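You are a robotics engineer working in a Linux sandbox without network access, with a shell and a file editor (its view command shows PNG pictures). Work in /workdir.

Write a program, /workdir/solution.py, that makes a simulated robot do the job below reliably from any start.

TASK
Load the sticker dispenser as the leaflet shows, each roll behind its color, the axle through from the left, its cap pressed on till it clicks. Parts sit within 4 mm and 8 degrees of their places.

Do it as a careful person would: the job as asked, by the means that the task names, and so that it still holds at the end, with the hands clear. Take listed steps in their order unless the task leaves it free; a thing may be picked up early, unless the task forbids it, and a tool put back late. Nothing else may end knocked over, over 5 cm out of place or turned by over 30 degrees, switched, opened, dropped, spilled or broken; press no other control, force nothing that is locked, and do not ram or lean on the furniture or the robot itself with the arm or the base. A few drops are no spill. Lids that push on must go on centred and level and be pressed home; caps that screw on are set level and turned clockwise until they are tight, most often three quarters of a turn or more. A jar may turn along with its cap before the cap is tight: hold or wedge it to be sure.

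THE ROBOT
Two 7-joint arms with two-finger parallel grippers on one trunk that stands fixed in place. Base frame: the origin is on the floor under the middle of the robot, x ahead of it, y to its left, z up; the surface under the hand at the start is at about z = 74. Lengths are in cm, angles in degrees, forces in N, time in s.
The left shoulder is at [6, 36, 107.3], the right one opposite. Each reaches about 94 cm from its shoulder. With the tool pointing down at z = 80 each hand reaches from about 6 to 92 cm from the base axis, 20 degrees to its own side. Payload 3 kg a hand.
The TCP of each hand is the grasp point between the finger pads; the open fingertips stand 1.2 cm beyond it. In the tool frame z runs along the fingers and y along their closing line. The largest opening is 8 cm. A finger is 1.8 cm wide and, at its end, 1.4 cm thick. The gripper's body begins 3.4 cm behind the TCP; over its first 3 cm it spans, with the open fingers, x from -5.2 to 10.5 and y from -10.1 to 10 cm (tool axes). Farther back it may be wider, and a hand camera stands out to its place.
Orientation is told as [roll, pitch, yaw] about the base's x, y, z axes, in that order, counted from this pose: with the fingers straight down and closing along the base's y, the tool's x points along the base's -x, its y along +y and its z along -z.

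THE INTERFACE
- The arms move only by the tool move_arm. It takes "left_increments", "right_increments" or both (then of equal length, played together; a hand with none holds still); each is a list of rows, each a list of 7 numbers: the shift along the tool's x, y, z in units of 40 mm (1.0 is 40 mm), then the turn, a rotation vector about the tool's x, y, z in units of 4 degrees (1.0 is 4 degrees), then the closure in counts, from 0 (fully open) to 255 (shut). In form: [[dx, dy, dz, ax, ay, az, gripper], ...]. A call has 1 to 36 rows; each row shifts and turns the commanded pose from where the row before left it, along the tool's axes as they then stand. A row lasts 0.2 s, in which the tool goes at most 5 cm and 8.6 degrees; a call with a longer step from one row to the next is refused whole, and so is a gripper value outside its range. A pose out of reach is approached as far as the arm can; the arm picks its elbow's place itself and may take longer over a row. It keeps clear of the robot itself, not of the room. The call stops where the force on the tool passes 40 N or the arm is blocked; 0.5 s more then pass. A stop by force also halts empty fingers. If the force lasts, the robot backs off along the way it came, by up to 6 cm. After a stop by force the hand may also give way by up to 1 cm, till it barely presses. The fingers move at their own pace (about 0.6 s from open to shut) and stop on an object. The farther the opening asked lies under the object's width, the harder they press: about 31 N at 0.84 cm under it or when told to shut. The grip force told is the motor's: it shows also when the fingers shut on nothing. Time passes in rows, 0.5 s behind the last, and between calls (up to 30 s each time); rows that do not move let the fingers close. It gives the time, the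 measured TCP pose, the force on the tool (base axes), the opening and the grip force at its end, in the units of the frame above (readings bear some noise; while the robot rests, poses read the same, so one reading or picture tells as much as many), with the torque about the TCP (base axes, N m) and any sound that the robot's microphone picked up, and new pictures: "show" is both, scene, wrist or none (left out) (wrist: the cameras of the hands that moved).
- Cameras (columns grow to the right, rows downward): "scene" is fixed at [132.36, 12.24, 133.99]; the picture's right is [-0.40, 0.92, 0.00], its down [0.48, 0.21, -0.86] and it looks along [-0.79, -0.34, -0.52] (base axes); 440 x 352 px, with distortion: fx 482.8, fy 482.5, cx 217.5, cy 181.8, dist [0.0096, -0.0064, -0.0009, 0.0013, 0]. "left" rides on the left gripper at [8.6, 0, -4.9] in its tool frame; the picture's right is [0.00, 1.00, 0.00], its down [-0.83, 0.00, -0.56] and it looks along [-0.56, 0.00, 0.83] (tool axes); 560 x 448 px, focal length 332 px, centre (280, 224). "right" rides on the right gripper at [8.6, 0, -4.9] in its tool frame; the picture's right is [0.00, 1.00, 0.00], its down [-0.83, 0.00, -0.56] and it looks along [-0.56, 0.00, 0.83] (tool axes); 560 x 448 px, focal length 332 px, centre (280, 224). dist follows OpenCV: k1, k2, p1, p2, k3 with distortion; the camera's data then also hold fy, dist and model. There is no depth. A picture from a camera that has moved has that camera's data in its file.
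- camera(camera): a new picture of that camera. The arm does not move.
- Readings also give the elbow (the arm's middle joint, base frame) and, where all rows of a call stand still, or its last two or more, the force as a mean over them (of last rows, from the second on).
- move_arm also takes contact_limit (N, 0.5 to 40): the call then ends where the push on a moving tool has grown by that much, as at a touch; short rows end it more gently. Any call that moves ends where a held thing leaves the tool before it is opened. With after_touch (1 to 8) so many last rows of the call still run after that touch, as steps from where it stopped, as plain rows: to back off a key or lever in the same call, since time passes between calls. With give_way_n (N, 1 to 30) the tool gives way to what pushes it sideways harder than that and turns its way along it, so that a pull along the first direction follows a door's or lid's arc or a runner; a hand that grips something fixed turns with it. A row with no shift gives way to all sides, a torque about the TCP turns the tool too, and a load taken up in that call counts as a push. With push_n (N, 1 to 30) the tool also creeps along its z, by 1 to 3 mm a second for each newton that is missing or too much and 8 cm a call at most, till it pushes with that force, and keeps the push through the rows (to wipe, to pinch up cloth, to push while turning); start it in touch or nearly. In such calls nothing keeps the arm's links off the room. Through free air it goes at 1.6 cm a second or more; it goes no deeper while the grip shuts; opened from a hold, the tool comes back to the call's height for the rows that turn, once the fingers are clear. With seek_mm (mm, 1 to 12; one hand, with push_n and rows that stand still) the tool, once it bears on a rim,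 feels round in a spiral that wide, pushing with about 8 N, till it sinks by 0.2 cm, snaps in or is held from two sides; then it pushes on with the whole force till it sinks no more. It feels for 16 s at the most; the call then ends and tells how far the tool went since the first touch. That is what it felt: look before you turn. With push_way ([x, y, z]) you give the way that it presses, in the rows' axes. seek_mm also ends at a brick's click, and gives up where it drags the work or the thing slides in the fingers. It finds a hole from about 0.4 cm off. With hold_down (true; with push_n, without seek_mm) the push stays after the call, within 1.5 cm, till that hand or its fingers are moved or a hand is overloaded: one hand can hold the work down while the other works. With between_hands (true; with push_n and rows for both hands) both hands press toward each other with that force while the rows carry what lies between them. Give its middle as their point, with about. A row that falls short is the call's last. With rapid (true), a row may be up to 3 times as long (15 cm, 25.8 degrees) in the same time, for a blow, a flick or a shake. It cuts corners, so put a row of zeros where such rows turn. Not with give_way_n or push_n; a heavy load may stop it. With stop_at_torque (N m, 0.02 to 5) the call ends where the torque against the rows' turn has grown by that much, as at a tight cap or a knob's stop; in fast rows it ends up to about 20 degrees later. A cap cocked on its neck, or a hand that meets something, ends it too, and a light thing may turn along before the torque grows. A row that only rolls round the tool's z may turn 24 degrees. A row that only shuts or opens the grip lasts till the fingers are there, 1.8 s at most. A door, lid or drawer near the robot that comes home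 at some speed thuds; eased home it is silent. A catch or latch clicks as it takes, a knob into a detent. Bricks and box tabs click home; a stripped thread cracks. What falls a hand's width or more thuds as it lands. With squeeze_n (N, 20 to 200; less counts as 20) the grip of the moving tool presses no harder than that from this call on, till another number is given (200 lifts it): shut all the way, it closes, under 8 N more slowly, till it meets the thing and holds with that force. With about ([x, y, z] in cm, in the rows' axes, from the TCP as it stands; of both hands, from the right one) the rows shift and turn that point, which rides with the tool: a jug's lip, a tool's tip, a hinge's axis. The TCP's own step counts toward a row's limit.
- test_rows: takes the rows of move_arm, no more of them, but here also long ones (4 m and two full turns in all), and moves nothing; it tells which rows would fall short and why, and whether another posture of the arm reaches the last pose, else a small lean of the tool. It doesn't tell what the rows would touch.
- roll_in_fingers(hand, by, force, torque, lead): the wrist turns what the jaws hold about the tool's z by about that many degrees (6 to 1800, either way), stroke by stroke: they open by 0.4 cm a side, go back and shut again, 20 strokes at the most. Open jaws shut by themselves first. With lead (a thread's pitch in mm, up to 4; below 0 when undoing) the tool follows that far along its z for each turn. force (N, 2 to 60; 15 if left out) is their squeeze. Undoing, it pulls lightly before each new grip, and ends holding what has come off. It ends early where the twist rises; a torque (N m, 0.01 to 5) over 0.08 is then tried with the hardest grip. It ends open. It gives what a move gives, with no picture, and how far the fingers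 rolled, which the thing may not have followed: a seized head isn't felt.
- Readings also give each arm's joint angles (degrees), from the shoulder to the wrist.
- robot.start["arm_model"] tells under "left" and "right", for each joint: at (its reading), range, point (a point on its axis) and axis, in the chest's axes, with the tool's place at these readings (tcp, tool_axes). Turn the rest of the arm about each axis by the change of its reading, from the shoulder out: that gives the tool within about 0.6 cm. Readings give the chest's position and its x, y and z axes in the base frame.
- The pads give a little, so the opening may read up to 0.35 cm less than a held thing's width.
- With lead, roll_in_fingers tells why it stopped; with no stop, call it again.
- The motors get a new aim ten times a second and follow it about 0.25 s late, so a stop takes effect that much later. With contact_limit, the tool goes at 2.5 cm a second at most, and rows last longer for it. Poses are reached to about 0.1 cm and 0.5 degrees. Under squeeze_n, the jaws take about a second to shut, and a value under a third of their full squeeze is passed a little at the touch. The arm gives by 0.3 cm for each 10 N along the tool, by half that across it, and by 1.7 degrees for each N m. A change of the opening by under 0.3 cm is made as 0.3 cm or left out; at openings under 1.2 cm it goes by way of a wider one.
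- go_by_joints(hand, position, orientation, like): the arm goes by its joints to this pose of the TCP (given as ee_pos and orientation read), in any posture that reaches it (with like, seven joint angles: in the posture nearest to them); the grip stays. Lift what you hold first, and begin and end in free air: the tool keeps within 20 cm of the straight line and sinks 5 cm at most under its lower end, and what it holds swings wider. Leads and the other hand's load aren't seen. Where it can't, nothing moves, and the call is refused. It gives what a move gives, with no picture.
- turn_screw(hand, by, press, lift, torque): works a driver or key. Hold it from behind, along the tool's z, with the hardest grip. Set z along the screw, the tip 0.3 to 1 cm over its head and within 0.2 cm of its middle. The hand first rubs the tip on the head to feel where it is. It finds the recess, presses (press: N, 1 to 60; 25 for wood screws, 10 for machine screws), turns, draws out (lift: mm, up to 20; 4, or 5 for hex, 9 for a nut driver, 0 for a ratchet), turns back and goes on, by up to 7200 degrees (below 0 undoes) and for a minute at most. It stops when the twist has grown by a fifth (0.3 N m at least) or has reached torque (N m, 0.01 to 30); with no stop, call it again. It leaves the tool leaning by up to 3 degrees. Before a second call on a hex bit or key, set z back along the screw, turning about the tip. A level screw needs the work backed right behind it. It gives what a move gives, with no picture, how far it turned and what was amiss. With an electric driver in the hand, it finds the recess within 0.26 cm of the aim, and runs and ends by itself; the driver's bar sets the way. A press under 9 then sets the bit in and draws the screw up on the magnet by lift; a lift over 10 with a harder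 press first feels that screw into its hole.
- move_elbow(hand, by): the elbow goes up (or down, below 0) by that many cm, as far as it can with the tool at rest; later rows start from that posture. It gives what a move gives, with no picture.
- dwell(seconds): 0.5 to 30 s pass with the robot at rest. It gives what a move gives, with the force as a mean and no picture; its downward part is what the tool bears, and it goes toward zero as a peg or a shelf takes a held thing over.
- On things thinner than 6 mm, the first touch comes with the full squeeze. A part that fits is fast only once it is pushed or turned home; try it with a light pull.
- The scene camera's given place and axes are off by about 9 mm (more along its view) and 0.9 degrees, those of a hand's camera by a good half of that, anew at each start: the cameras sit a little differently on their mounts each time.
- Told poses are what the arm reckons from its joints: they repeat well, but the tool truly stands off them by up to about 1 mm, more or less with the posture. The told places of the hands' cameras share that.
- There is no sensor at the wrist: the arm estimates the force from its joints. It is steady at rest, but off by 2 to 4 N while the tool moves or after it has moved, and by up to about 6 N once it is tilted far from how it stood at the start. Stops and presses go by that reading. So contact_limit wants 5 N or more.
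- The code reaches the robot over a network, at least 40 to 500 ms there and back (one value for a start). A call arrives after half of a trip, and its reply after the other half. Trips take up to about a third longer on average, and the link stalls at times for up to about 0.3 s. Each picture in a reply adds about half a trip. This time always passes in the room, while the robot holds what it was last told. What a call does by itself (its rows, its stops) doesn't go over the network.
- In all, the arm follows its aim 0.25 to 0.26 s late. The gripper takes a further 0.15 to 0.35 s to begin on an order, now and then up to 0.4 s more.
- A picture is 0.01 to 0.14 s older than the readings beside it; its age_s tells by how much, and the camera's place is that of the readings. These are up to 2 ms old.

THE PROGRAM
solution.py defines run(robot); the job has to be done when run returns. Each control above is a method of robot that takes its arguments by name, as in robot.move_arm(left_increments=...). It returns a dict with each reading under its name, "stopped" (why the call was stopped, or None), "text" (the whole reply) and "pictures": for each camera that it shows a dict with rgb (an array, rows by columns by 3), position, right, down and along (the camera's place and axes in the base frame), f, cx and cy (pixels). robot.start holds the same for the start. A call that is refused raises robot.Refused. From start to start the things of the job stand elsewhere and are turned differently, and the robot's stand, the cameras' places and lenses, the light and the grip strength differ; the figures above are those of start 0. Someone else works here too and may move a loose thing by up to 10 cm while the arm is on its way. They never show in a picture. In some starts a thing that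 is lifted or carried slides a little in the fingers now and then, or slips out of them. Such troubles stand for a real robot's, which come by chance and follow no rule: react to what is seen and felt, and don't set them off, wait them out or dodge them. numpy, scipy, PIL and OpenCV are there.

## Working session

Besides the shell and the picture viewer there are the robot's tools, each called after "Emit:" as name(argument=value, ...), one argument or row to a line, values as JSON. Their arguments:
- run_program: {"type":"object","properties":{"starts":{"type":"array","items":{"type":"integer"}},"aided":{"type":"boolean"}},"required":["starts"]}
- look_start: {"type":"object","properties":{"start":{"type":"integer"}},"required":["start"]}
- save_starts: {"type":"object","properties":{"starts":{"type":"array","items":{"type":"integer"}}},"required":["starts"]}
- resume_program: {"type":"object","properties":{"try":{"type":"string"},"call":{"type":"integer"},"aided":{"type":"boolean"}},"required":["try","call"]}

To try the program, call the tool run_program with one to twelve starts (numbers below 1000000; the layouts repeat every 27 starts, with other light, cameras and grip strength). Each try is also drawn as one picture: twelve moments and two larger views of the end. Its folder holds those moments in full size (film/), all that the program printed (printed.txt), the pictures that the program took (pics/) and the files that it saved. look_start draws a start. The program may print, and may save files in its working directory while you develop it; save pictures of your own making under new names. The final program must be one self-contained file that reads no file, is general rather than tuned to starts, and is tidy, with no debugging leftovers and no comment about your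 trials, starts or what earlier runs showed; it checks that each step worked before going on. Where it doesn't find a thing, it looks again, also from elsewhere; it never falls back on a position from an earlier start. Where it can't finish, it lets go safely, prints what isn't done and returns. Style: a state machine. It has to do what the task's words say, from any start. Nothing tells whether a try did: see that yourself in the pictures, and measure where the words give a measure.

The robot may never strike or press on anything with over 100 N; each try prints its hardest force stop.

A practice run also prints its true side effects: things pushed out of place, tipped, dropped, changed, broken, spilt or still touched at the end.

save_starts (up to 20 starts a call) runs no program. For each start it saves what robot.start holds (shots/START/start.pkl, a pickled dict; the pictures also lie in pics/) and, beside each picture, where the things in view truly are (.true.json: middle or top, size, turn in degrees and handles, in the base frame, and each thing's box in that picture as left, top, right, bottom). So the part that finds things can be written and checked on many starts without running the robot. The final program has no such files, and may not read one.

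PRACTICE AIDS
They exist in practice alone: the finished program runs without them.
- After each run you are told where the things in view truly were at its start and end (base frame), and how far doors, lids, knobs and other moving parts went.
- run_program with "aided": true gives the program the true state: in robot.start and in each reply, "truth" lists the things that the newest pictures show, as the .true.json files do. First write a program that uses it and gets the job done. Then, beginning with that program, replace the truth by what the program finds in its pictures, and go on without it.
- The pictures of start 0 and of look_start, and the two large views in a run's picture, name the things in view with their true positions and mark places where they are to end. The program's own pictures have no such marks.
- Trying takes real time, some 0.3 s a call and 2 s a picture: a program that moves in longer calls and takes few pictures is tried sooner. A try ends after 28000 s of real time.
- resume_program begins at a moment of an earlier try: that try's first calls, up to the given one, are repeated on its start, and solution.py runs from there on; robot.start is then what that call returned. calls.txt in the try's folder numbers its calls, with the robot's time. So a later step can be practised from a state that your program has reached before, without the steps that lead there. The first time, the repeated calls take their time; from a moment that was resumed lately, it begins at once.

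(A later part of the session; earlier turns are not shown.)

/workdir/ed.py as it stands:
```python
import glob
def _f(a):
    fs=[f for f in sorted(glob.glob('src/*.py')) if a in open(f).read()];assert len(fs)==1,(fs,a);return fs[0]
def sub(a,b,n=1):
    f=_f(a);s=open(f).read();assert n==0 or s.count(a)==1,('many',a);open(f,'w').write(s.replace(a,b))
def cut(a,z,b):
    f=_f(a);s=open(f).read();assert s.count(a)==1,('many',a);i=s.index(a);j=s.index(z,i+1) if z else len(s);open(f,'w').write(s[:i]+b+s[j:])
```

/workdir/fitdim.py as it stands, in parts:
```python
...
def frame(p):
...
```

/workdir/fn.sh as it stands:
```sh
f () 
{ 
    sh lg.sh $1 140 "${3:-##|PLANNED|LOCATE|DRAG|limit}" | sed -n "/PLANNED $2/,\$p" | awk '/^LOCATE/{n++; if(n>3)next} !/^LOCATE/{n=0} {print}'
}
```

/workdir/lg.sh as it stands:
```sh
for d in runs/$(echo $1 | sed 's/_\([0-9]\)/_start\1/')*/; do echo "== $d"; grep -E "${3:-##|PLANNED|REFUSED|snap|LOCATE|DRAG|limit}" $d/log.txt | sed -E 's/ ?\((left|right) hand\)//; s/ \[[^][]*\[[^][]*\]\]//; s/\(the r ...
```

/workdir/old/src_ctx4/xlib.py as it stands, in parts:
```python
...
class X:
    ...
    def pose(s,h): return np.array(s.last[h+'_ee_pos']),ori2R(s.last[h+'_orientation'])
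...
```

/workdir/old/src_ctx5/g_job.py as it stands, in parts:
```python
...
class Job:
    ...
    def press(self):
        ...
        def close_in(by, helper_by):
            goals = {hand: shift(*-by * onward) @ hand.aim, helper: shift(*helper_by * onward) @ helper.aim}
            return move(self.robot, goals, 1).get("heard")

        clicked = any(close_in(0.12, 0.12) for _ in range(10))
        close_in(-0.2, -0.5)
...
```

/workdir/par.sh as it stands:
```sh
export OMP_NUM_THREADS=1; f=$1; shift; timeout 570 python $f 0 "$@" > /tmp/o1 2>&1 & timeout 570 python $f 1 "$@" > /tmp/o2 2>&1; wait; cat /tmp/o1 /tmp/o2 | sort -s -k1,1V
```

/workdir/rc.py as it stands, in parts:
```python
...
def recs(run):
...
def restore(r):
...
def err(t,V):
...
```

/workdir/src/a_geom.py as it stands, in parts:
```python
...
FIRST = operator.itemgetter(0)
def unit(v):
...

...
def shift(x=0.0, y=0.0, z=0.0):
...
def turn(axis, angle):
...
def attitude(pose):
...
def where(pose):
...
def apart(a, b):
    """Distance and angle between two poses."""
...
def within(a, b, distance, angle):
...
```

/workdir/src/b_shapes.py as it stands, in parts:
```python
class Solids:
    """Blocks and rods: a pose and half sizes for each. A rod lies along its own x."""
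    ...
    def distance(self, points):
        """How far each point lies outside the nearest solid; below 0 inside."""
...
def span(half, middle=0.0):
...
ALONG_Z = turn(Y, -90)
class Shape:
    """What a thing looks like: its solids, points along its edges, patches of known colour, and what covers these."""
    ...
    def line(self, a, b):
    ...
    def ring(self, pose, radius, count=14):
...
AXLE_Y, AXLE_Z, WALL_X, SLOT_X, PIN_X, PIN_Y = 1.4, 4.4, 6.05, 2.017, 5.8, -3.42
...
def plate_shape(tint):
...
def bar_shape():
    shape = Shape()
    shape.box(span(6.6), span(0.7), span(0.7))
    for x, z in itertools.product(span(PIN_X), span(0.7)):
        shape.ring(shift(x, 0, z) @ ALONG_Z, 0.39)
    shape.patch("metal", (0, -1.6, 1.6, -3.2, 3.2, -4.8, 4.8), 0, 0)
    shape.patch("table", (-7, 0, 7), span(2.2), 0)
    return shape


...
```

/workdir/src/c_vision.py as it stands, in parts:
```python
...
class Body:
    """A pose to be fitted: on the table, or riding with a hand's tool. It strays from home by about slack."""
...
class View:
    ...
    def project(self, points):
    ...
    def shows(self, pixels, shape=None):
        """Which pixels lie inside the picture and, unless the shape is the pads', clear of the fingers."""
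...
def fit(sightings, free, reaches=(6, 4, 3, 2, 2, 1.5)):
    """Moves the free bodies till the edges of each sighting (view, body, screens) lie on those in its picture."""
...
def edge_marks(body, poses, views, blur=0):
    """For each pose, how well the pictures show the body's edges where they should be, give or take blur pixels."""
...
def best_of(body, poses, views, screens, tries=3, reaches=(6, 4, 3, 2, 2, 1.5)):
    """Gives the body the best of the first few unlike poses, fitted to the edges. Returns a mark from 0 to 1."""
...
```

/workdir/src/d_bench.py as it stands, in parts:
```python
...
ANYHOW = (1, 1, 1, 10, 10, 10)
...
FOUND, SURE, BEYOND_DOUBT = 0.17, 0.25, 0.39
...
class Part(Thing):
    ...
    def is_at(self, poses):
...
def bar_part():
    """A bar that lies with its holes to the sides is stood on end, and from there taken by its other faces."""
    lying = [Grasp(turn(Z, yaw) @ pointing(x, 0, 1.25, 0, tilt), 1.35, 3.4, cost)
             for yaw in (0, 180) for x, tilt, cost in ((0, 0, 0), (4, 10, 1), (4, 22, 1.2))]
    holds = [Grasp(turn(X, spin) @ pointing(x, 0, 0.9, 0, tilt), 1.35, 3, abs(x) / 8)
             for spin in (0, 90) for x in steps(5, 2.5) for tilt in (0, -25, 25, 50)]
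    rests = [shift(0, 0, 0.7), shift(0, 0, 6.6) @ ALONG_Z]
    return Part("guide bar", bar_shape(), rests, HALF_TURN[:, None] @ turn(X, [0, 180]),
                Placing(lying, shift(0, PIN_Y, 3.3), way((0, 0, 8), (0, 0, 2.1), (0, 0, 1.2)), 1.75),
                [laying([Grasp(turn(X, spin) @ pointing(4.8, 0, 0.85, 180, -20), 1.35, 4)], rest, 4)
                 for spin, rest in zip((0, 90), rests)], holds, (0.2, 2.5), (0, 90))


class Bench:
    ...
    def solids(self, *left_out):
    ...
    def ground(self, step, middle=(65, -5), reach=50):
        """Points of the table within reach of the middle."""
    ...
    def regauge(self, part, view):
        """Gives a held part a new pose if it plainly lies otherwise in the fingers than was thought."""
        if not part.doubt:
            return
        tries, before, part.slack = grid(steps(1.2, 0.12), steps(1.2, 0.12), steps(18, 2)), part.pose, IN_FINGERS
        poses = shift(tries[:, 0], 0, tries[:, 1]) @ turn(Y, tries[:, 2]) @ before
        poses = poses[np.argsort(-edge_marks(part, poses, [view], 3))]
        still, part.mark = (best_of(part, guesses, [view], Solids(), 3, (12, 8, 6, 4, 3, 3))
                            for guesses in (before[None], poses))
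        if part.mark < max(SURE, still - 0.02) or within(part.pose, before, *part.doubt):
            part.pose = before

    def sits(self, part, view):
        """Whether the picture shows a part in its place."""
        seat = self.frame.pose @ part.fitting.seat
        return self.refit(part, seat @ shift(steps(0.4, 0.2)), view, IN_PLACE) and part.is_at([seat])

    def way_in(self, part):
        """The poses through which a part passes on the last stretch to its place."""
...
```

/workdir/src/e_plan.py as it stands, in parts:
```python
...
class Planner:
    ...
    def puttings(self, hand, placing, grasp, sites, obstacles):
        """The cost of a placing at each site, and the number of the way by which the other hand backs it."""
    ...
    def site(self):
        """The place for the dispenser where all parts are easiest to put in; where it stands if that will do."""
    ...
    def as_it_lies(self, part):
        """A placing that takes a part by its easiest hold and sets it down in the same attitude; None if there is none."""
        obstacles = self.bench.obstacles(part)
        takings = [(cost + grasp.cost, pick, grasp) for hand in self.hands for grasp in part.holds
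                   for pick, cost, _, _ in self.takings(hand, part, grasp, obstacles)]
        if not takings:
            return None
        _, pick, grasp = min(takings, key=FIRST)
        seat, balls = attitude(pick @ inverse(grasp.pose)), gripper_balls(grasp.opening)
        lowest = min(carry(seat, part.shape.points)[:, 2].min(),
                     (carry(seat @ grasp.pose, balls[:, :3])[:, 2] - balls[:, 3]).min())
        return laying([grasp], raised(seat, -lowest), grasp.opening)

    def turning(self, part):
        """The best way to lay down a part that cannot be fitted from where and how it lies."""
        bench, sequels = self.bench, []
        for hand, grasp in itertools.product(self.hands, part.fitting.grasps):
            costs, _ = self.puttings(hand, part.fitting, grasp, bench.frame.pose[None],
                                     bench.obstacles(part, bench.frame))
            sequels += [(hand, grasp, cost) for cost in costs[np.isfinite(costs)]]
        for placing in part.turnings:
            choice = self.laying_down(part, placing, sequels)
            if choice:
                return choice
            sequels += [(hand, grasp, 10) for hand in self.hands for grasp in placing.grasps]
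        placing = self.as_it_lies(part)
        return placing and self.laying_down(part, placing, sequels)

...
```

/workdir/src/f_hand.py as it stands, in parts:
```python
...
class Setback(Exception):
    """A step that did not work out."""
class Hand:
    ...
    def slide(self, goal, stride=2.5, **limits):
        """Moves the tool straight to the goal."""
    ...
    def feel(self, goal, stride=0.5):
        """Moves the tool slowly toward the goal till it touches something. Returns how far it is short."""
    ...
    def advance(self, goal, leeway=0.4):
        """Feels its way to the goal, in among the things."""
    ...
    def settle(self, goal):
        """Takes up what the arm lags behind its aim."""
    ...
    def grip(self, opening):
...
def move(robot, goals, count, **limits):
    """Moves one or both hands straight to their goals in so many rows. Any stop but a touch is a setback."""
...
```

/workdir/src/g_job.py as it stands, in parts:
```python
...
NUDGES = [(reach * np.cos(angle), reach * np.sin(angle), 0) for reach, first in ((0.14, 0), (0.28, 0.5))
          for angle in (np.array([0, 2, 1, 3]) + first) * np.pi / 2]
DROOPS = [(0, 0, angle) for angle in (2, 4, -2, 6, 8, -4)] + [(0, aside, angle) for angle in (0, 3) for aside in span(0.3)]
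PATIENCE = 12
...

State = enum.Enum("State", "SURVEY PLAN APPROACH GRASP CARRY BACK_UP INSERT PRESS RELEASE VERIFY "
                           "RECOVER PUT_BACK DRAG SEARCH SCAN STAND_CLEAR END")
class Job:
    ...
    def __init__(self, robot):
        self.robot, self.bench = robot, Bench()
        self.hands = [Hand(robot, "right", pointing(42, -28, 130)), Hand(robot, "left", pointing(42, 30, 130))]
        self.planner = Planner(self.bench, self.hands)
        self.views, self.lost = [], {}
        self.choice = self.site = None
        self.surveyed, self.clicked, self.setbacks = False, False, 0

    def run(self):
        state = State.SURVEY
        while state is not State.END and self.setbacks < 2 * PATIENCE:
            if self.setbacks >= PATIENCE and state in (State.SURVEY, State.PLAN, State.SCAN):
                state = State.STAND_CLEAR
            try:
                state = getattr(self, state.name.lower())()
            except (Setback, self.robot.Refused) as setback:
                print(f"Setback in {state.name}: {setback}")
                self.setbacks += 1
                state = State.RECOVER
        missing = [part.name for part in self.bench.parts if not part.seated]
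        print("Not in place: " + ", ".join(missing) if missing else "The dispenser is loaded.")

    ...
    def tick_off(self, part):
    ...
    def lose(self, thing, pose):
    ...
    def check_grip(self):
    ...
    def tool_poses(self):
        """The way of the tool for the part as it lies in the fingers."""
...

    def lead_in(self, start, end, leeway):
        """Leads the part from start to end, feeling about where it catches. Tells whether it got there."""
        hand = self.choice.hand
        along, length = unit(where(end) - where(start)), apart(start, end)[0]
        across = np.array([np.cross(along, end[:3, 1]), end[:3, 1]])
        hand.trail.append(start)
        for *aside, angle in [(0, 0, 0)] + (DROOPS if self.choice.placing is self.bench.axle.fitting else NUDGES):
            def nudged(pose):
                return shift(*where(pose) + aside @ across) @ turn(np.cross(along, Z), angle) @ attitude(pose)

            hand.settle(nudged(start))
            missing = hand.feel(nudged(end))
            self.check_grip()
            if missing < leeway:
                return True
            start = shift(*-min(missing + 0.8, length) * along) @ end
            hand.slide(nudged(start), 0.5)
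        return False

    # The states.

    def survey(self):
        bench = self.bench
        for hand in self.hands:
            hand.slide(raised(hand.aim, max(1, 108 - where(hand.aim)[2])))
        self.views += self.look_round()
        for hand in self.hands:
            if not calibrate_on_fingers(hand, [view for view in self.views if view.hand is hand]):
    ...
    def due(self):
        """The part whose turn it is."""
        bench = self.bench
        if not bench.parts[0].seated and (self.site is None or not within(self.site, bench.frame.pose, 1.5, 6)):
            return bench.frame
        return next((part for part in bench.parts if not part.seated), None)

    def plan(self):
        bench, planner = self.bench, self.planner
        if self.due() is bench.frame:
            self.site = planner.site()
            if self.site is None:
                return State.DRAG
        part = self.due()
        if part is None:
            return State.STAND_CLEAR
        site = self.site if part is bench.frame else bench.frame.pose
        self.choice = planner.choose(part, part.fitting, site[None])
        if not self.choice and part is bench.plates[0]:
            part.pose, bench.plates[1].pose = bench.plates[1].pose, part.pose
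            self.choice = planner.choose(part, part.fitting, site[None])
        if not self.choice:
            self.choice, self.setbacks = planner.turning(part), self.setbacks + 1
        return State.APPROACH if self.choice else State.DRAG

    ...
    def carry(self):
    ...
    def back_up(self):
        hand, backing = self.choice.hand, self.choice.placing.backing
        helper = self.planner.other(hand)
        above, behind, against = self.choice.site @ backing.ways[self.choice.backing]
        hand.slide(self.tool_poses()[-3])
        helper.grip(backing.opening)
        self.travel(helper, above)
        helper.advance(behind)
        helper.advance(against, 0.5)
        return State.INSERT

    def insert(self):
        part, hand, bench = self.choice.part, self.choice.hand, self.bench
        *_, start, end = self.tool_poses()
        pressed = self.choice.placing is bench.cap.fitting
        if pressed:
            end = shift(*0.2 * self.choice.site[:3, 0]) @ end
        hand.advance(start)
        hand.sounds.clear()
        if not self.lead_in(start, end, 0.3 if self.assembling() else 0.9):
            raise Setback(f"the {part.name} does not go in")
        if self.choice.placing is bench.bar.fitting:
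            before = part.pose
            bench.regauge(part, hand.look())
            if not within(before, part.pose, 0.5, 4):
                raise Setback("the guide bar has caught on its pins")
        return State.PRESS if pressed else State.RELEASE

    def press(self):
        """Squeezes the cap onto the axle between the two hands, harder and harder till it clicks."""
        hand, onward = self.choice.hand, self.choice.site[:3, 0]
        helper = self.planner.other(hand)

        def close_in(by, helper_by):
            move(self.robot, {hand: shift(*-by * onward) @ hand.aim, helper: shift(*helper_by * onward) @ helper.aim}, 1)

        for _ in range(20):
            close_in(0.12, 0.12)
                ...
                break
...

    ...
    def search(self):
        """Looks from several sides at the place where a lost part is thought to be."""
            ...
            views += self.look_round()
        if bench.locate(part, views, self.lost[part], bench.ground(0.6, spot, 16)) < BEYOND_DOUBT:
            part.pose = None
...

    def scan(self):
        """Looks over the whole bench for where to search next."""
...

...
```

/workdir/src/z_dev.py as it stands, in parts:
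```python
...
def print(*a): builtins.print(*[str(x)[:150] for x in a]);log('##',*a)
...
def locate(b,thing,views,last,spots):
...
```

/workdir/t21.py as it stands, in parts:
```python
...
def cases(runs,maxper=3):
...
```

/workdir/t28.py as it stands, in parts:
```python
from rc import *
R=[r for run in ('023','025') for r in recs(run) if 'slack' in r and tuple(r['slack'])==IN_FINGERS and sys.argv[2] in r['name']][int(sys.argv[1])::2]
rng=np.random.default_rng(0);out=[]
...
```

```bash
cd /workdir && sed -n '/PLANNED guide/,$p' runs/025_start153/log.txt | grep -E "^[A-Z#]|TOUCH" | cut -c1-150 | sed 's/  */ /g' | head -24; NV=1 python rc.py 031_177:54 033_405:40 033_409:44 025_153:42
```

```text
PLANNED guide bar right 3 [67.95 12.23 75.98] -> [41.99 6.02 74.02] -90 0s
APPROACH
TRACK 39 appr guide bar 0.45 moved [ 0.03 -0.12 -0. ] [ 0. -0. -0.1] err [-0.01 -0.08 0.02] yaw 0.1 tilt 0.0/0 
GRASP
CARRY
TRACK 40 carr guide bar held 0.34 moved [ 1.06 -0.01 0.27] [ 0. 0.7 -0. ] err [ 1.13 -0.06 0.22] yaw -0.1 tilt -0.4/0 PRIOR err [ 0.07 -0.05 -0.06
## SLID guide bar
TRACK 41 carr frame 0.27 moved [ 0.01 -0.01 -0. ] [-0. -0. 0.] err [-0.02 -0.02 0.02] yaw -0.0 tilt 0.0/0 
INSERT
 313 mo r 492.0 [38.6, 7.24, 83.81] F [-0.8, 0.0, 3.4] g 1.33 row 8 (right hand): TOUCH, as far along as the tool got 
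## Setback in INSERT: the right hand met something on its way
RECOVER
CARRY
TRACK 42 carr guide bar held 0.33 moved [ 0.28 0. -0.17] [-0. -1.7 -0.1] err [ 1.44 -0.07 -0.05] yaw -0.1 tilt 2.1/1 PRIOR err [ 1.16 -0.08 0.16]
## SLID guide bar
TRACK 43 carr frame 0.24 moved [ 0. -0. -0.] [-0. -0. 0.] err [-0.01 -0.02 0.02] yaw -0.0 tilt 0.0/0 
INSERT
 319 mo r 498.2 [38.58, 7.24, 83.79] F [0.2, 0.2, 1.8] g 1.33 row 8 (right hand): TOUCH, as far along as the tool got 
## Setback in INSERT: the right hand met something on its way
RECOVER
PUT_BACK
SEARCH
LOCATE 44 guide bar 4 0.74 [0.71, 0.52, 0.74, 0.04, 0.05, [0.67, 0.51]] err [-0. 0.02 0.02] yaw 0.1 tilt 0.0/0 [68.12 13.5 74.72]
SEARCH
```

View /workdir/v/a.png

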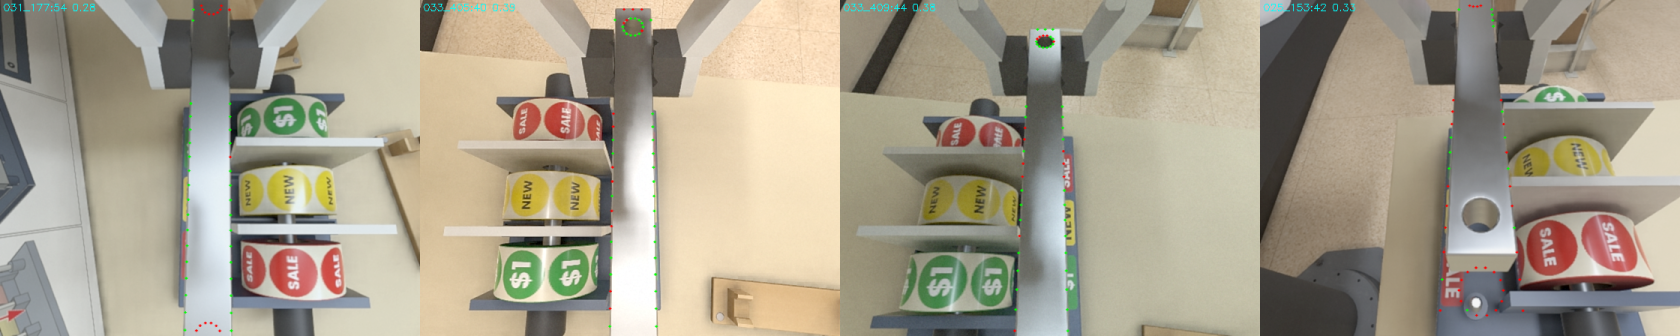

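```bash
cd /workdir && . ./fn.sh; sh lg.sh 031_178 150 | sed -n '/PLANNED cap/,$p' | head -12; python - <<'EOF'
from rc import *
R=recs('031_start178');ks=[k for k,r in enumerate(R) if r['state']=='scan'];print(ks)
B,t,V=restore(R[ks[0]]);p=np.array([[25.3,3.2,74.]]);print(B.margins.distance(p),[B.margins[[i]].distance(p) for i in range(5)])
for k in ks[:6]:
    B,t,V=restore(R[k]);print([v.project(p)[0].astype(int) for v in V if v.shows(v.project(p))[0]])
import glob
im=cv2.imread(sorted(glob.glob('runs/031_start178/film/*'))[-1]);cv2.imwrite('v/a.png',im)
EOF
```

```text
PLANNED cap left turn[0] 0 [51.11 2.71 75.7 ] -> [42. 0. 74.] 0 0s
## DROP cap 0.14 [49.84 1.9 86.77]
## CARRY: dropped
LOCATE 37 cap 4 0.35 err [-16.12 -37.8 -14.53] yaw 20.2 tilt -58.4/90 [ 63.68 -16.3 81.94]
LOCATE 38 cap 6 0.30 err [ 43.96 -11.95 -0.21] yaw 5.0 tilt 3.8/90 [ 64.6 -19.67 77.83]
LOCATE 39 cap 4 0.22 err [ 44.01 -12. 6.62] yaw 5.2 tilt -4.3/90 [ 65.14 -19.75 78.37]
LOCATE 40 cap 6 0.18 err [ 43.89 -12.29 -0.72] yaw 5.2 tilt 4.1/90 [ 64.54 -19.87 77.55]
LOCATE 41 cap 4 0.21 err [ 43.9 -12.42 6.6 ] yaw 5.7 tilt -4.3/90 [ 65.15 -19.74 78.39]
LOCATE 42 cap 6 0.34 err [ 0.01 0.06 -0.03] yaw 1.5 tilt 7.7/90 [25.27 3.15 75.07]
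LOCATE 43 cap 4 0.33 err [-0.45 0.05 0.02] yaw 0.5 tilt 3.7/90 [25.7 3. 75.09]
LOCATE 44 cap 6 0.37 err [-0.24 0.17 0.25] yaw 2.8 tilt 15.2/90 [25.53 2.95 75.27]
LOCATE 45 cap 4 0.30 err [-0.06 -0.01 -0.2 ] yaw -29.3 tilt 79.3/90 [25.43 3.33 75. ]
[38, 40, 42, 44, 46, 48, 50, 52, 54, 56]
[-0.6] [array([6.91]), array([41.39]), array([-0.6]), array([70.03]), array([38.18])]
[]
[]
[array([393, 111]), array([459, 139]), array([220, 113])]
[array([532,  78]), array([485, 236]), array([332,  68])]
[]
[array([371,  34]), array([547, 110]), array([175,  36])]
```

View /workdir/v/a.png

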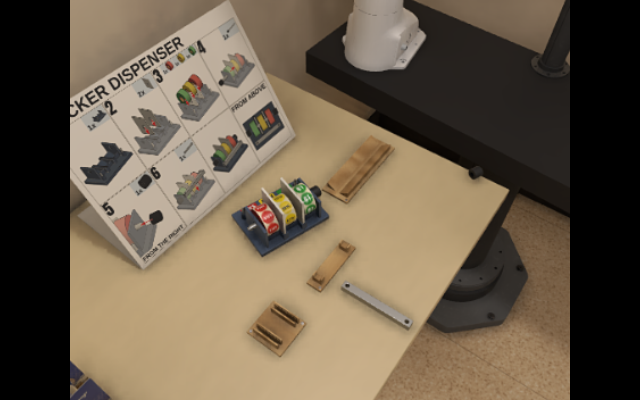

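```bash
cd /workdir && cat > q.py <<'EOF'
from ed import *
cut('''        still, part.mark = (best_of(part, guesses''','''    def sits''','''        fits = [(best_of(part, guesses, [view], Solids(), 3, (12, 8, 6, 4, 3, 3)) - handicap, part.pose)
                for guesses, handicap in ((before[None], 0), (poses, 0.05))]
        part.mark, part.pose = max(fits, key=FIRST)
        if part.mark < SURE or within(part.pose, before, *part.doubt):
            part.pose = before

''')
sub('''holds, (0.2, 2.5), (0, 90))''','''holds, (0.35, 3), (0, 90))''')
sub('''not within(self.site, bench.frame.pose, 1.5, 6)''','''not within(self.site, bench.frame.pose, 0.7, 2)''')
sub('''            self.site = planner.site()
''','''            self.site, self.setbacks = planner.site(), self.setbacks + (self.site is not None)
''')
cut('''    def lead_in(self''','''    # The states''','''    def lead_in(self, start, end, leeway, nudges=NUDGES):
        """Leads the part from start to end, feeling about where it catches. Tells whether it got there."""
        hand = self.choice.hand
        along, length = unit(where(end) - where(start)), apart(start, end)[0]
        across = np.array([np.cross(along, end[:3, 1]), end[:3, 1]])
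        hand.trail.append(start)
        for *aside, angle in [(0, 0, 0)] + nudges:
            def nudged(pose):
                return shift(*where(pose) + aside @ across) @ turn(np.cross(along, Z), angle) @ attitude(pose)

            hand.settle(nudged(start))
            missing = hand.feel(nudged(end))
            self.check_grip()
            if missing < leeway:
                return True
            start = shift(*-min(missing + 0.8, length) * along) @ end
            hand.slide(nudged(start), 0.5)
        return False

''')
sub('''        helper.advance(against, 0.5)
        return State.INSERT
''','''        helper.advance(against, 0.5)
        return State.THREAD if self.choice.part is self.bench.axle else State.INSERT

    def thread(self):
        """Leads the axle through. If it catches at the far wall, it is let go a moment to fall in line."""
        hand = self.choice.hand
        *_, start, end = self.tool_poses()
        hand.advance(start)
        if not self.lead_in(start, end, 2.5, DROOPS):
            raise Setback("the axle does not go in")
        missing = apart(hand.pose, end)[0]
        if missing > 0.3:
            start = shift(*-missing * self.choice.site[:3, 0]) @ end
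            hand.grip(self.choice.placing.play)
            hand.settle(start)
            hand.grip(0)
            if not self.lead_in(shift(*-0.6 * self.choice.site[:3, 0]) @ start, end, 0.3, DROOPS):
                raise Setback("the axle does not go through")
        return State.RELEASE
''')
sub('''CARRY BACK_UP INSERT''','''CARRY BACK_UP THREAD INSERT''')
sub('''DROOPS = [(0, 0, angle) for angle in (2, 4, -2, 6, 8, -4)] + [(0, aside, angle) for angle in (0, 3) for aside in span(0.3)]''',
'''DROOPS = [(0, 0, 2), (0, 0, 4), (0, 0, -2), (0, 0.3, 1), (0, -0.3, 1), (0, 0, 6), (0, 0, -4), (0, 0, 8),
          (0, 0.3, 3.5), (0, -0.3, 3.5)]''')
cut('''        if bench.locate(part, views, self.lost[part], bench.ground(0.6, spot, 16))''','''    def scan''','''        mark = bench.locate(part, views, self.lost[part], bench.ground(0.6, spot, 16))
        expected, self.guessing = part.is_at([self.lost[part]]) and not self.guessing, False
        if mark < (SURE if expected else BEYOND_DOUBT):
            part.pose = None
            return State.SCAN
        del self.lost[part]
        finished = part is not bench.frame and (self.clicked or part is not bench.cap)
        if np.linalg.norm((where(part.pose) - spot)[:2]) > 11:
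            self.lose(part, part.pose)
            self.setbacks += 1
        elif finished and part.is_at(bench.way_in(part)[-1:]):
            self.tick_off(part)
        return State.SEARCH

''')
sub('''        self.setbacks += 1
        self.bench.locate(''','''        self.setbacks, self.guessing = self.setbacks + 1, True
        self.bench.locate(''')
sub('''        self.surveyed, self.clicked, self.setbacks = False, False, 0''','''        self.surveyed = self.clicked = self.guessing = False
        self.setbacks = 0''')
sub('''        """A placing that takes a part by its easiest hold and sets it down in the same attitude; None if there is none."""''','''        """A placing that takes a part by its easiest hold and sets it down in the same attitude, or None."""''')
cut('''            move(self.robot, {hand: shift(*-by''','''        for _ in range(20)''','''            goals = {hand: shift(*-by * onward) @ hand.aim, helper: shift(*helper_by * onward) @ helper.aim}
            move(self.robot, goals, 1)

''')
EOF
python q.py 2>&1 | tail -1; cat t21.py | cut -c1-250; sed -i "s/for run in ('023','025')/for run in ('025','031','033')/" t28.py; N=14 sh par.sh t28.py bar | cut -c1-110
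```

```text
from rc import *
import re
def cases(runs,maxper=3):
    out=[];seen=collections.Counter()
    for run in runs:
        for r in recs(run):
            if 'middle' not in r: continue
            T=[x for v in r['views'] for x in v['truth'] if WORD[r['name']] in x['name']]
            key=(r['dir'],r['name'],r['reach']>30,str(sorted({str(x['centre']) for x in T})))
            near=T and min(np.linalg.norm((x['centre'][:2]-np.array(r['middle'])[:2])) for x in T)<r['reach']
            seen[key,bool(near)]+=1
            if seen[key,bool(near)]<=maxper: out.append(r)
    return out
if __name__=='__main__':
  for r in cases(sys.argv[3:],int(sys.argv[2]))[int(sys.argv[1])::2]:
    if not re.search(os.environ.get('ONLY',''),r['name']): continue
    B,t,V=restore(r);t.pose=None;t0=time.time()
    m=B.locate(t,V,r.get('last',shift(*r['middle'][:2],80)),B.ground(.6,r['middle'],r['reach']))
    print(r['id'],t.name,len(V),r['reach'],'%.0fs %.2f'%(time.time()-t0,m),str(B.dbg).replace('np.float64(','').replace(')',''),'e%.1f'%np.linalg.norm(err(t,V)[0]),t.pose[2,:3],flush=True)
025_149:42 0.40 e0 0.12 | 0.18/2 0.17/1 0.18/2
025_149:44 0.36 e0 0.12 | 0.13/2 0.14/2 0.13/2
025_150:38 0.36 e0 0.13 | 0.15/1 0.13/1 0.16/1
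025_150:40 0.34 e0 0.07 | 0.14/1 0.15/2 0.15/1
025_151:38 0.38 e0 0.25 | 0.30/1 !0.59/4 0.32/1
025_151:40 0.35 e0 0.06 | 0.01/0 0.01/0 0.01/0
025_152:40 0.41 e0 0.11 | 0.19/1 0.19/0 0.19/1
025_152:42 0.39 e0 0.13 | 0.03/0 0.04/0 0.02/0
025_153:40 0.43 e0 0.09 | 0.11/1 0.12/1 0.12/1
025_153:42 0.36 e0 1.17 SLID e 0.03 a2 | 0.01/0 0.01/0 !0.28/3
025_153:46 0.36 e0 0.61 SLID e 0.18 a0 | 0.00/0 0.00/0 0.01/0
025_153:48 0.38 e0 0.20 | 0.02/0 0.02/0 0.01/0
025_154:42 0.44 e0 0.19 | 0.06/1 0.07/1 0.07/1
025_154:44 0.50 e0 0.27 | 0.08/1 0.08/1 0.08/1
025_155:37 0.38 e0 0.23 | 0.17/2 0.18/2 0.17/2
025_155:39 0.35 e0 0.21 | 0.06/1 0.22/2 0.21/2
025_156:38 0.45 e0 0.29 | 0.17/1 0.15/1 0.15/1
025_156:40 0.44 e0 0.32 | 0.12/1 0.12/1 0.13/1
025_157:38 0.34 e0 0.21 | 0.15/2 0.09/2 0.08/1
025_157:40 0.38 e0 0.24 | 0.05/2 0.05/2 0.06/1
025_158:50 0.39 e0 0.09 | 0.23/0 0.25/0 0.30/1
025_158:52 0.40 e0 0.20 | 0.23/0 0.24/0 0.24/0
025_159:38 0.41 e0 0.24 | 0.03/0 0.03/0 0.03/0
025_159:40 0.42 e0 0.23 | 0.05/0 0.05/0 0.05/0
025_160:38 0.38 e0 0.27 | 0.10/1 0.10/1 0.09/1
025_160:40 0.39 e0 0.27 | 0.12/1 0.12/1 0.12/2
031_177:54 0.26 e0 0.17 | 0.77/0 !0.82/11 0.29/1
031_177:56 0.28 e0 0.78 | 0.71/0 0.07/0 0.22/1
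```

```bash
cd /workdir && cat > q.py <<'EOF'
from ed import *
cut('''    def turning(self, part):''','''        for placing in part.turnings:''','''    def sequels(self, part):
        """The hands and grasps, with their costs, by which a part can be put into the dispenser where it stands."""
        site, obstacles = self.bench.frame.pose, self.bench.obstacles(part, self.bench.frame)
        return [(hand, grasp, cost) for hand, grasp in itertools.product(self.hands, part.fitting.grasps)
                for cost in self.puttings(hand, part.fitting, grasp, site[None], obstacles)[0] if np.isfinite(cost)]

    def turning(self, part):
        """The best way to lay down a part that cannot be fitted from where and how it lies."""
        sequels = self.sequels(part)
''')
sub('''        if not self.choice:
            self.choice, self.setbacks''','''        if not self.choice and part is not bench.frame and not planner.sequels(part):
            self.lose(bench.frame, bench.frame.pose)
            raise Setback(f"there is no room to put the {part.name} in")
        if not self.choice:
            self.choice, self.setbacks''')
EOF
python q.py 2>&1 | tail -1; ONLY=bar sh par.sh t21.py 1 031 025 023 | cut -c1-130; sed -i 's/shape.patch("metal", (0, -1.6/shape.patch("metal or grey", (0, -1.6/' src/b_shapes.py;  ONLY=bar sh par.sh t21.py 1 031 025 023 | cut -c1-130
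```

```text
023_140:63 guide bar 4 16 5s 0.55 [0.55, 0.12, 0.2, 0.16, 0.19, 0.15, 0.15, [0.76, 0.6]] e0.0 [-0.54 -0.84  0.  ]
023_146:43 guide bar 4 16 5s 0.20 [0.0, 0.09, 0.07, 0.2, 0.07, 0.18, 0.2, [0.43, 0.39]] e101.6 [-0.    0.23  0.97]
023_146:44 guide bar 6 50 5s 0.53 [0.53, 0.1, 0.37, 0.24, 0.0, 0.21, 0.18, [0.67, 0.55]] e137.6 [-0.21  0.77  0.6 ]
023_147:47 guide bar 4 16 5s 0.76 [0.7, 0.08, 0.76, 0.2, 0.69, 0.16, 0.19, [0.76, 0.76]] e0.2 [0. 1. 0.]
023_147:50 guide bar 4 16 5s 0.72 [0.65, 0.05, 0.72, 0.1, 0.56, 0.1, 0.12, [0.72, 0.68]] e0.2 [0. 0. 1.]
025_152:38 guide bar 4 16 4s 0.69 [0.64, 0.06, 0.69, 0.11, 0.64, 0.13, 0.17, [0.76, 0.68]] enan [0. 0. 1.]
025_153:44 guide bar 4 16 4s 0.68 [0.65, 0.52, 0.68, 0.05, 0.65, 0.04, 0.05, [0.75, 0.71]] e0.0 [0. 0. 1.]
025_158:48 guide bar 4 16 4s 0.65 [0.55, 0.04, 0.65, 0.09, 0.55, 0.08, 0.17, [0.73, 0.66]] e0.1 [0. 0. 1.]
031_177:50 guide bar 4 16 4s 0.65 [0.6, 0.08, 0.65, 0.13, 0.6, 0.13, 0.23, [0.69, 0.7]] e0.1 [0. 1. 0.]
031_177:58 guide bar 4 16 4s 0.29 [0.29, 0.28, 0.13, 0.19, 0.0, 0.22, 0.19, [0.74, 0.69]] e0.1 [1. 0. 0.]
031_177:59 guide bar 6 50 6s 0.31 [0.31, 0.29, 0.0, 0.0, 0.0, 0.0, 0.19, [0.42, 0.38]] e30.6 [ 0.09 -0.92 -0.38]
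031_177:60 guide bar 4 16 4s 0.17 [0.0, 0.09, 0.15, 0.1, 0.17, 0.14, 0.15, [0.28, 0.28]] e28.2 [-0.    0.21  0.98]
031_179:55 guide bar 4 16 4s 0.59 [0.55, 0.05, 0.59, 0.07, 0.55, 0.08, 0.15, [0.64, 0.63]] e0.1 [0. 0. 1.]
031_179:57 guide bar 4 16 4s 0.65 [0.61, 0.06, 0.65, 0.09, 0.61, 0.1, 0.16, [0.69, 0.7]] enan [0. 1. 0.]
031_179:59 guide bar 4 16 4s 0.65 [0.59, 0.14, 0.65, 0.11, 0.59, 0.1, 0.16, [0.68, 0.7]] e0.1 [0. 1. 0.]
031_180:44 guide bar 4 16 4s 0.62 [0.58, 0.04, 0.62, 0.1, 0.58, 0.12, 0.08, [0.67, 0.64]] e0.1 [0. 0. 1.]
023_140:63 guide bar 4 16 4s 0.58 [0.58, 0.13, 0.21, 0.17, 0.2, 0.16, 0.16, [0.76, 0.6]] e0.0 [0.54 0.84 0.  ]
023_146:43 guide bar 4 16 4s 0.30 [0.3, 0.11, 0.09, 0.16, 0.12, 0.15, 0.22, [0.42, 0.31]] e98.2 [ 0.43 -0.78  0.45]
023_146:44 guide bar 6 50 5s 0.47 [0.47, 0.11, 0.4, 0.22, 0.4, 0.2, 0.21, [0.58, 0.55]] e136.1 [-0.04  0.8   0.6 ]
023_147:47 guide bar 4 16 5s 0.76 [0.69, 0.09, 0.76, 0.19, 0.69, 0.21, 0.19, [0.76, 0.76]] e0.2 [0. 1. 0.]
023_147:50 guide bar 4 16 5s 0.72 [0.65, 0.06, 0.72, 0.09, 0.56, 0.1, 0.13, [0.72, 0.68]] e0.2 [0. 0. 1.]
025_152:38 guide bar 4 16 4s 0.69 [0.64, 0.06, 0.69, 0.11, 0.64, 0.09, 0.17, [0.76, 0.68]] enan [0. 0. 1.]
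025_153:44 guide bar 4 16 4s 0.68 [0.65, 0.52, 0.68, 0.1, 0.65, 0.1, 0.05, [0.75, 0.71]] e0.0 [0. 0. 1.]
025_158:48 guide bar 4 16 4s 0.66 [0.56, 0.05, 0.66, 0.06, 0.56, 0.08, 0.2, [0.73, 0.66]] e0.1 [0. 0. 1.]
031_177:50 guide bar 4 16 5s 0.65 [0.6, 0.08, 0.65, 0.14, 0.6, 0.13, 0.23, [0.69, 0.7]] e0.1 [0. 1. 0.]
031_177:58 guide bar 4 16 5s 0.40 [0.4, 0.39, 0.11, 0.09, 0.11, 0.14, 0.19, [0.74, 0.69]] e0.1 [-1. -0.  0.]
031_177:59 guide bar 6 50 6s 0.38 [0.0, 0.38, 0.24, 0.0, 0.3, 0.0, 0.21, [0.54, 0.64]] e0.0 [-1. -0.  0.]
031_177:60 guide bar 4 16 5s 0.23 [0.23, 0.11, 0.22, 0.1, 0.19, 0.2, 0.17, [0.37, 0.33]] e27.6 [-0.22 -0.77  0.6 ]
031_179:55 guide bar 4 16 4s 0.59 [0.55, 0.06, 0.59, 0.08, 0.55, 0.08, 0.15, [0.64, 0.63]] e0.1 [0. 0. 1.]
031_179:57 guide bar 4 16 4s 0.65 [0.61, 0.06, 0.65, 0.12, 0.61, 0.18, 0.17, [0.69, 0.7]] enan [0. 1. 0.]
031_179:59 guide bar 4 16 4s 0.65 [0.59, 0.15, 0.65, 0.12, 0.59, 0.11, 0.16, [0.68, 0.7]] e0.1 [0. 1. 0.]
031_180:44 guide bar 4 16 4s 0.62 [0.58, 0.06, 0.62, 0.11, 0.58, 0.13, 0.08, [0.67, 0.64]] e0.1 [0. 0. 1.]
```

```bash
cd /workdir && cat > t37.py <<'EOF'
from t21 import *
def holes(name):
    s=Shape()
    if 'bar' in name:
        s.solids=bar_shape().solids
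        for x, z in itertools.product(span(PIN_X), span(0.7)): s.ring(shift(x, 0, z) @ ALONG_Z, 0.39)
    else:
        s.solids=plate_shape('grey').solids
        for x in span(0.2): s.ring(shift(x, 0, -0.5), 0.72, 18)
    return s
ims=[]
for r in cases(sys.argv[2:],1)[int(sys.argv[1])::2]:
    if not re.search(os.environ.get('ONLY','bar'),r['name']) or r['mark']<.28 or r['reach']>30: continue
    B,t,V=restore(r);t.pose=r['result']
    if np.linalg.norm(err(t,V)[0])>1: continue
    sc=B.solids(t);o=[];o2=[];o3=[]
    for a in t.pose@t.lookalikes:
        b=Body(t.shape,a,ANYHOW);fit([(v,b,sc) for v in V],[b],(4,3,2,2,1.5));o.append(b.support)
        h=Body(holes(t.name),b.pose,(.03,)*3+(.1,)*3);fit([(v,h,sc) for v in V],[h],(1.5,));o2.append(h.support)
        o3.append(edge_marks(h,b.pose[None],V)[0])
    print(r['id'],t.name,np.array(o),np.array(o2),np.array(o3),t.pose[2,:3],flush=True)
EOF
sh par.sh t37.py 02 03 | sed 's/  */ /g'; ONLY=plate sh par.sh t37.py 028 029 03 | sed 's/  */ /g; s/ plate//' | awk 'NR%3==0'
```

```text
023_140:63 guide bar [0.76 0.6 ] [0.7 0.02] [0.3 0.08] [-0.54 -0.84 -0. ]
023_147:47 guide bar [0.76 0.76] [0.36 0.41] [0.29 0.29] [0. 0. 1.]
023_147:50 guide bar [0.72 0.69] [0.38 0.21] [0.28 0.23] [-0. -0. 1.]
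025_152:38 guide bar [0.76 0.68] [0.64 0.33] [0.29 0.29] [-0. 0. 1.]
025_153:44 guide bar [0.75 0.71] [0.42 0.25] [0.29 0.27] [ 0. -0. 1.]
025_158:48 guide bar [0.73 0.66] [0.58 0.28] [0.29 0.27] [-0. -0. 1.]
031_177:50 guide bar [0.7 0.69] [0.48 0.39] [0.37 0.28] [0. 1. 0.]
031_177:58 guide bar [0.74 0.69] [0.54 0.38] [0.32 0.22] [1. 0. 0.]
031_179:55 guide bar [0.64 0.63] [0.31 0.31] [0.29 0.27] [0. 0. 1.]
031_179:57 guide bar [0.7 0.69] [0.38 0.32] [0.28 0.29] [0. 1. 0.]
031_179:59 guide bar [0.7 0.68] [0.39 0.31] [0.29 0.28] [0. 1. 0.]
031_180:44 guide bar [0.67 0.64] [0.51 0.38] [0.27 0.26] [0. 0. 1.]
028_161:5 left [0.66 0.48 0.74 0.49] [0.08 0.13 0.54 0.18] [-0.02 -0.03 0.47 -0.01] [1. 0.06 0.05]
028_161:9 left [0.63 0.46 0.74 0.47] [0.06 0.18 0.69 0.19] [-0.03 -0.02 0.39 -0. ] [ 1. -0. -0.]
028_163:1 left [0.68 0.43 0.78 0.43] [0.08 0.12 0.68 0.1 ] [-0.03 0. 0.44 0.02] [1. 0. 0.]
028_163:13 right [0.67 0.44 0.77 0.44] [0.08 0.11 0.68 0.09] [-0.02 -0.03 0.43 -0.01] [1. 0. 0.]
028_165:5 left [0.8 0.58 0.71 0.58] [0.59 0.22 0.17 0.24] [0.26 0.08 0.08 0.08] [0.08 0. 1. ]
028_166:12 right [0.7 0.52 0.78 0.53] [0.15 0.2 0.66 0.2 ] [-0.02 0. 0.45 0. ] [ 1. -0.01 0.07]
028_167:3 left [0.72 0.46 0.65 0.46] [0.62 0.27 0.21 0.2 ] [0.2 0.12 0.09 0.08] [ 0. -0. 1.]
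028_168:7 left [0.72 0.5 0.81 0.49] [0.11 0.23 0.66 0.18] [-0.03 0.06 0.43 0.02] [-1. -0.01 -0. ]
028_168:10 left [0.74 0.5 0.82 0.49] [0.14 0.19 0.62 0.17] [-0.03 -0.02 0.43 -0.02] [ 1. 0.01 -0.01]
029_161:12 right [0.76 0.51 0.69 0.51] [0.6 0.18 0.1 0.2 ] [ 0.38 -0. -0.03 -0.01] [1. 0. 0.]
029_161:18 right [0.83 0.51 0.74 0.52] [0.68 0.13 0.12 0.17] [ 0.39 -0.01 -0.02 -0.02] [1. 0. 0.]
029_164:7 left [0.54 0.48 0.53 0.48] [0.44 0.38 0.39 0.33] [0.19 0.17 0.17 0.15] [ 0.16 -0.01 0.99]
029_164:23 right [0.73 0.41 0.66 0.41] [0.56 0.17 0.12 0.2 ] [ 0.39 0.01 -0.02 -0.02] [1. 0. 0.]
029_168:13 right [0.8 0.54 0.71 0.56] [0.66 0.18 0.18 0.28] [0.23 0.05 0.11 0.12] [0. 0. 1.]
029_169:12 right [0.77 0.43 0.65 0.44] [0.77 0.1 0.05 0.19] [ 0.46 0.01 -0.03 0.08] [1. 0. 0.]
029_170:14 right [0.81 0.5 0.74 0.49] [0.59 0.18 0.14 0.2 ] [ 0.41 -0.02 -0.02 -0. ] [1. 0. 0.]
029_170:21 right [0.84 0.51 0.76 0.5 ] [0.61 0.2 0.09 0.14] [ 0.4 0.04 -0.03 -0.02] [1. 0. 0.]
030_172:3 left [0.74 0.56 0.66 0.57] [0.59 0.22 0.19 0.24] [0.25 0.11 0.13 0.14] [-0.08 0. 1. ]
030_172:13 right [0.78 0.44 0.65 0.46] [0.78 0.06 0.03 0.14] [ 0.45 -0.02 -0.03 -0. ] [1. 0. 0.]
030_173:5 left [0.65 0.53 0.61 0.52] [0.59 0.36 0.34 0.32] [0.3 0.22 0.2 0.15] [0. 0. 1.]
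030_175:5 left [0.53 0.51 0.5 0.51] [0.45 0.4 0.31 0.4 ] [0.23 0.21 0.19 0.25] [0.13 0.99 0.02]
030_175:18 right [0.8 0.5 0.7 0.51] [0.68 0.12 0.1 0.15] [ 0.44 0.01 -0.01 -0.02] [1. 0. 0.]
```

```bash
cd /workdir && cat > t38.py <<'EOF'
from rc import *
rows=[]
for a in sys.argv[1:]:
    run,k=a.split(':');R=recs(run.replace('_','_start'));ims=[]
    for r in R[int(k):int(k)+2]:
        B,t,V=restore(r);P=r['result']
        for v in V:
            for x in (-5.5,5.5):
                c=v.project(carry(P,np.array([[x,0,0.]])))[0];s=int(3*332/np.linalg.norm(where(v.camera)-where(P@shift(x))))
                ims.append(cv2.resize(cv2.getRectSubPix((v.rgb[...,::-1]*255).astype(np.uint8),(s,s),tuple(map(float,c))),(110,110),interpolation=cv2.INTER_CUBIC))
    rows.append(np.hstack(ims))
cv2.imwrite('v/a.png',np.vstack(rows))
EOF
python t38.py 031_179:55 031_179:57 031_179:59 023_147:47 031_177:50 031_180:44
```

```text
Traceback (most recent call last):
  File "/workdir/t38.py", line 12, in <module>
    cv2.imwrite('v/a.png',np.vstack(rows))
                          ~~~~~~~~~^^^^^^
ValueError: all the input array dimensions except for the concatenation axis must match exactly, but along dimension 1, the array at index 0 has size 1100 and the array at index 3 has size 1760
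```

View /workdir/v/a.png

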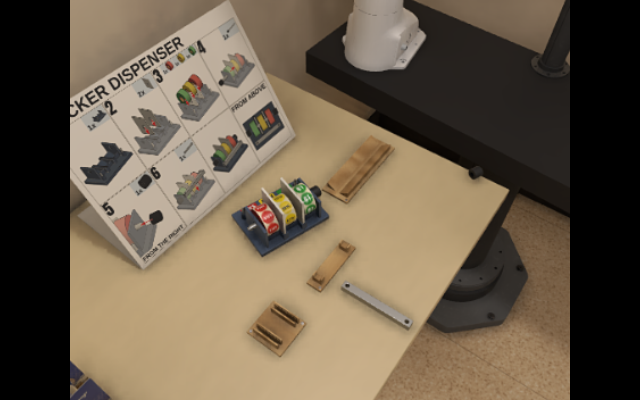

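```bash
cd /workdir && sed -i 's/np.hstack(ims)/np.hstack(ims[:10])/' t38.py; python t38.py 031_179:55 031_179:57 031_179:59 023_147:47 031_177:50 031_180:44
```

```text
(no output)
```

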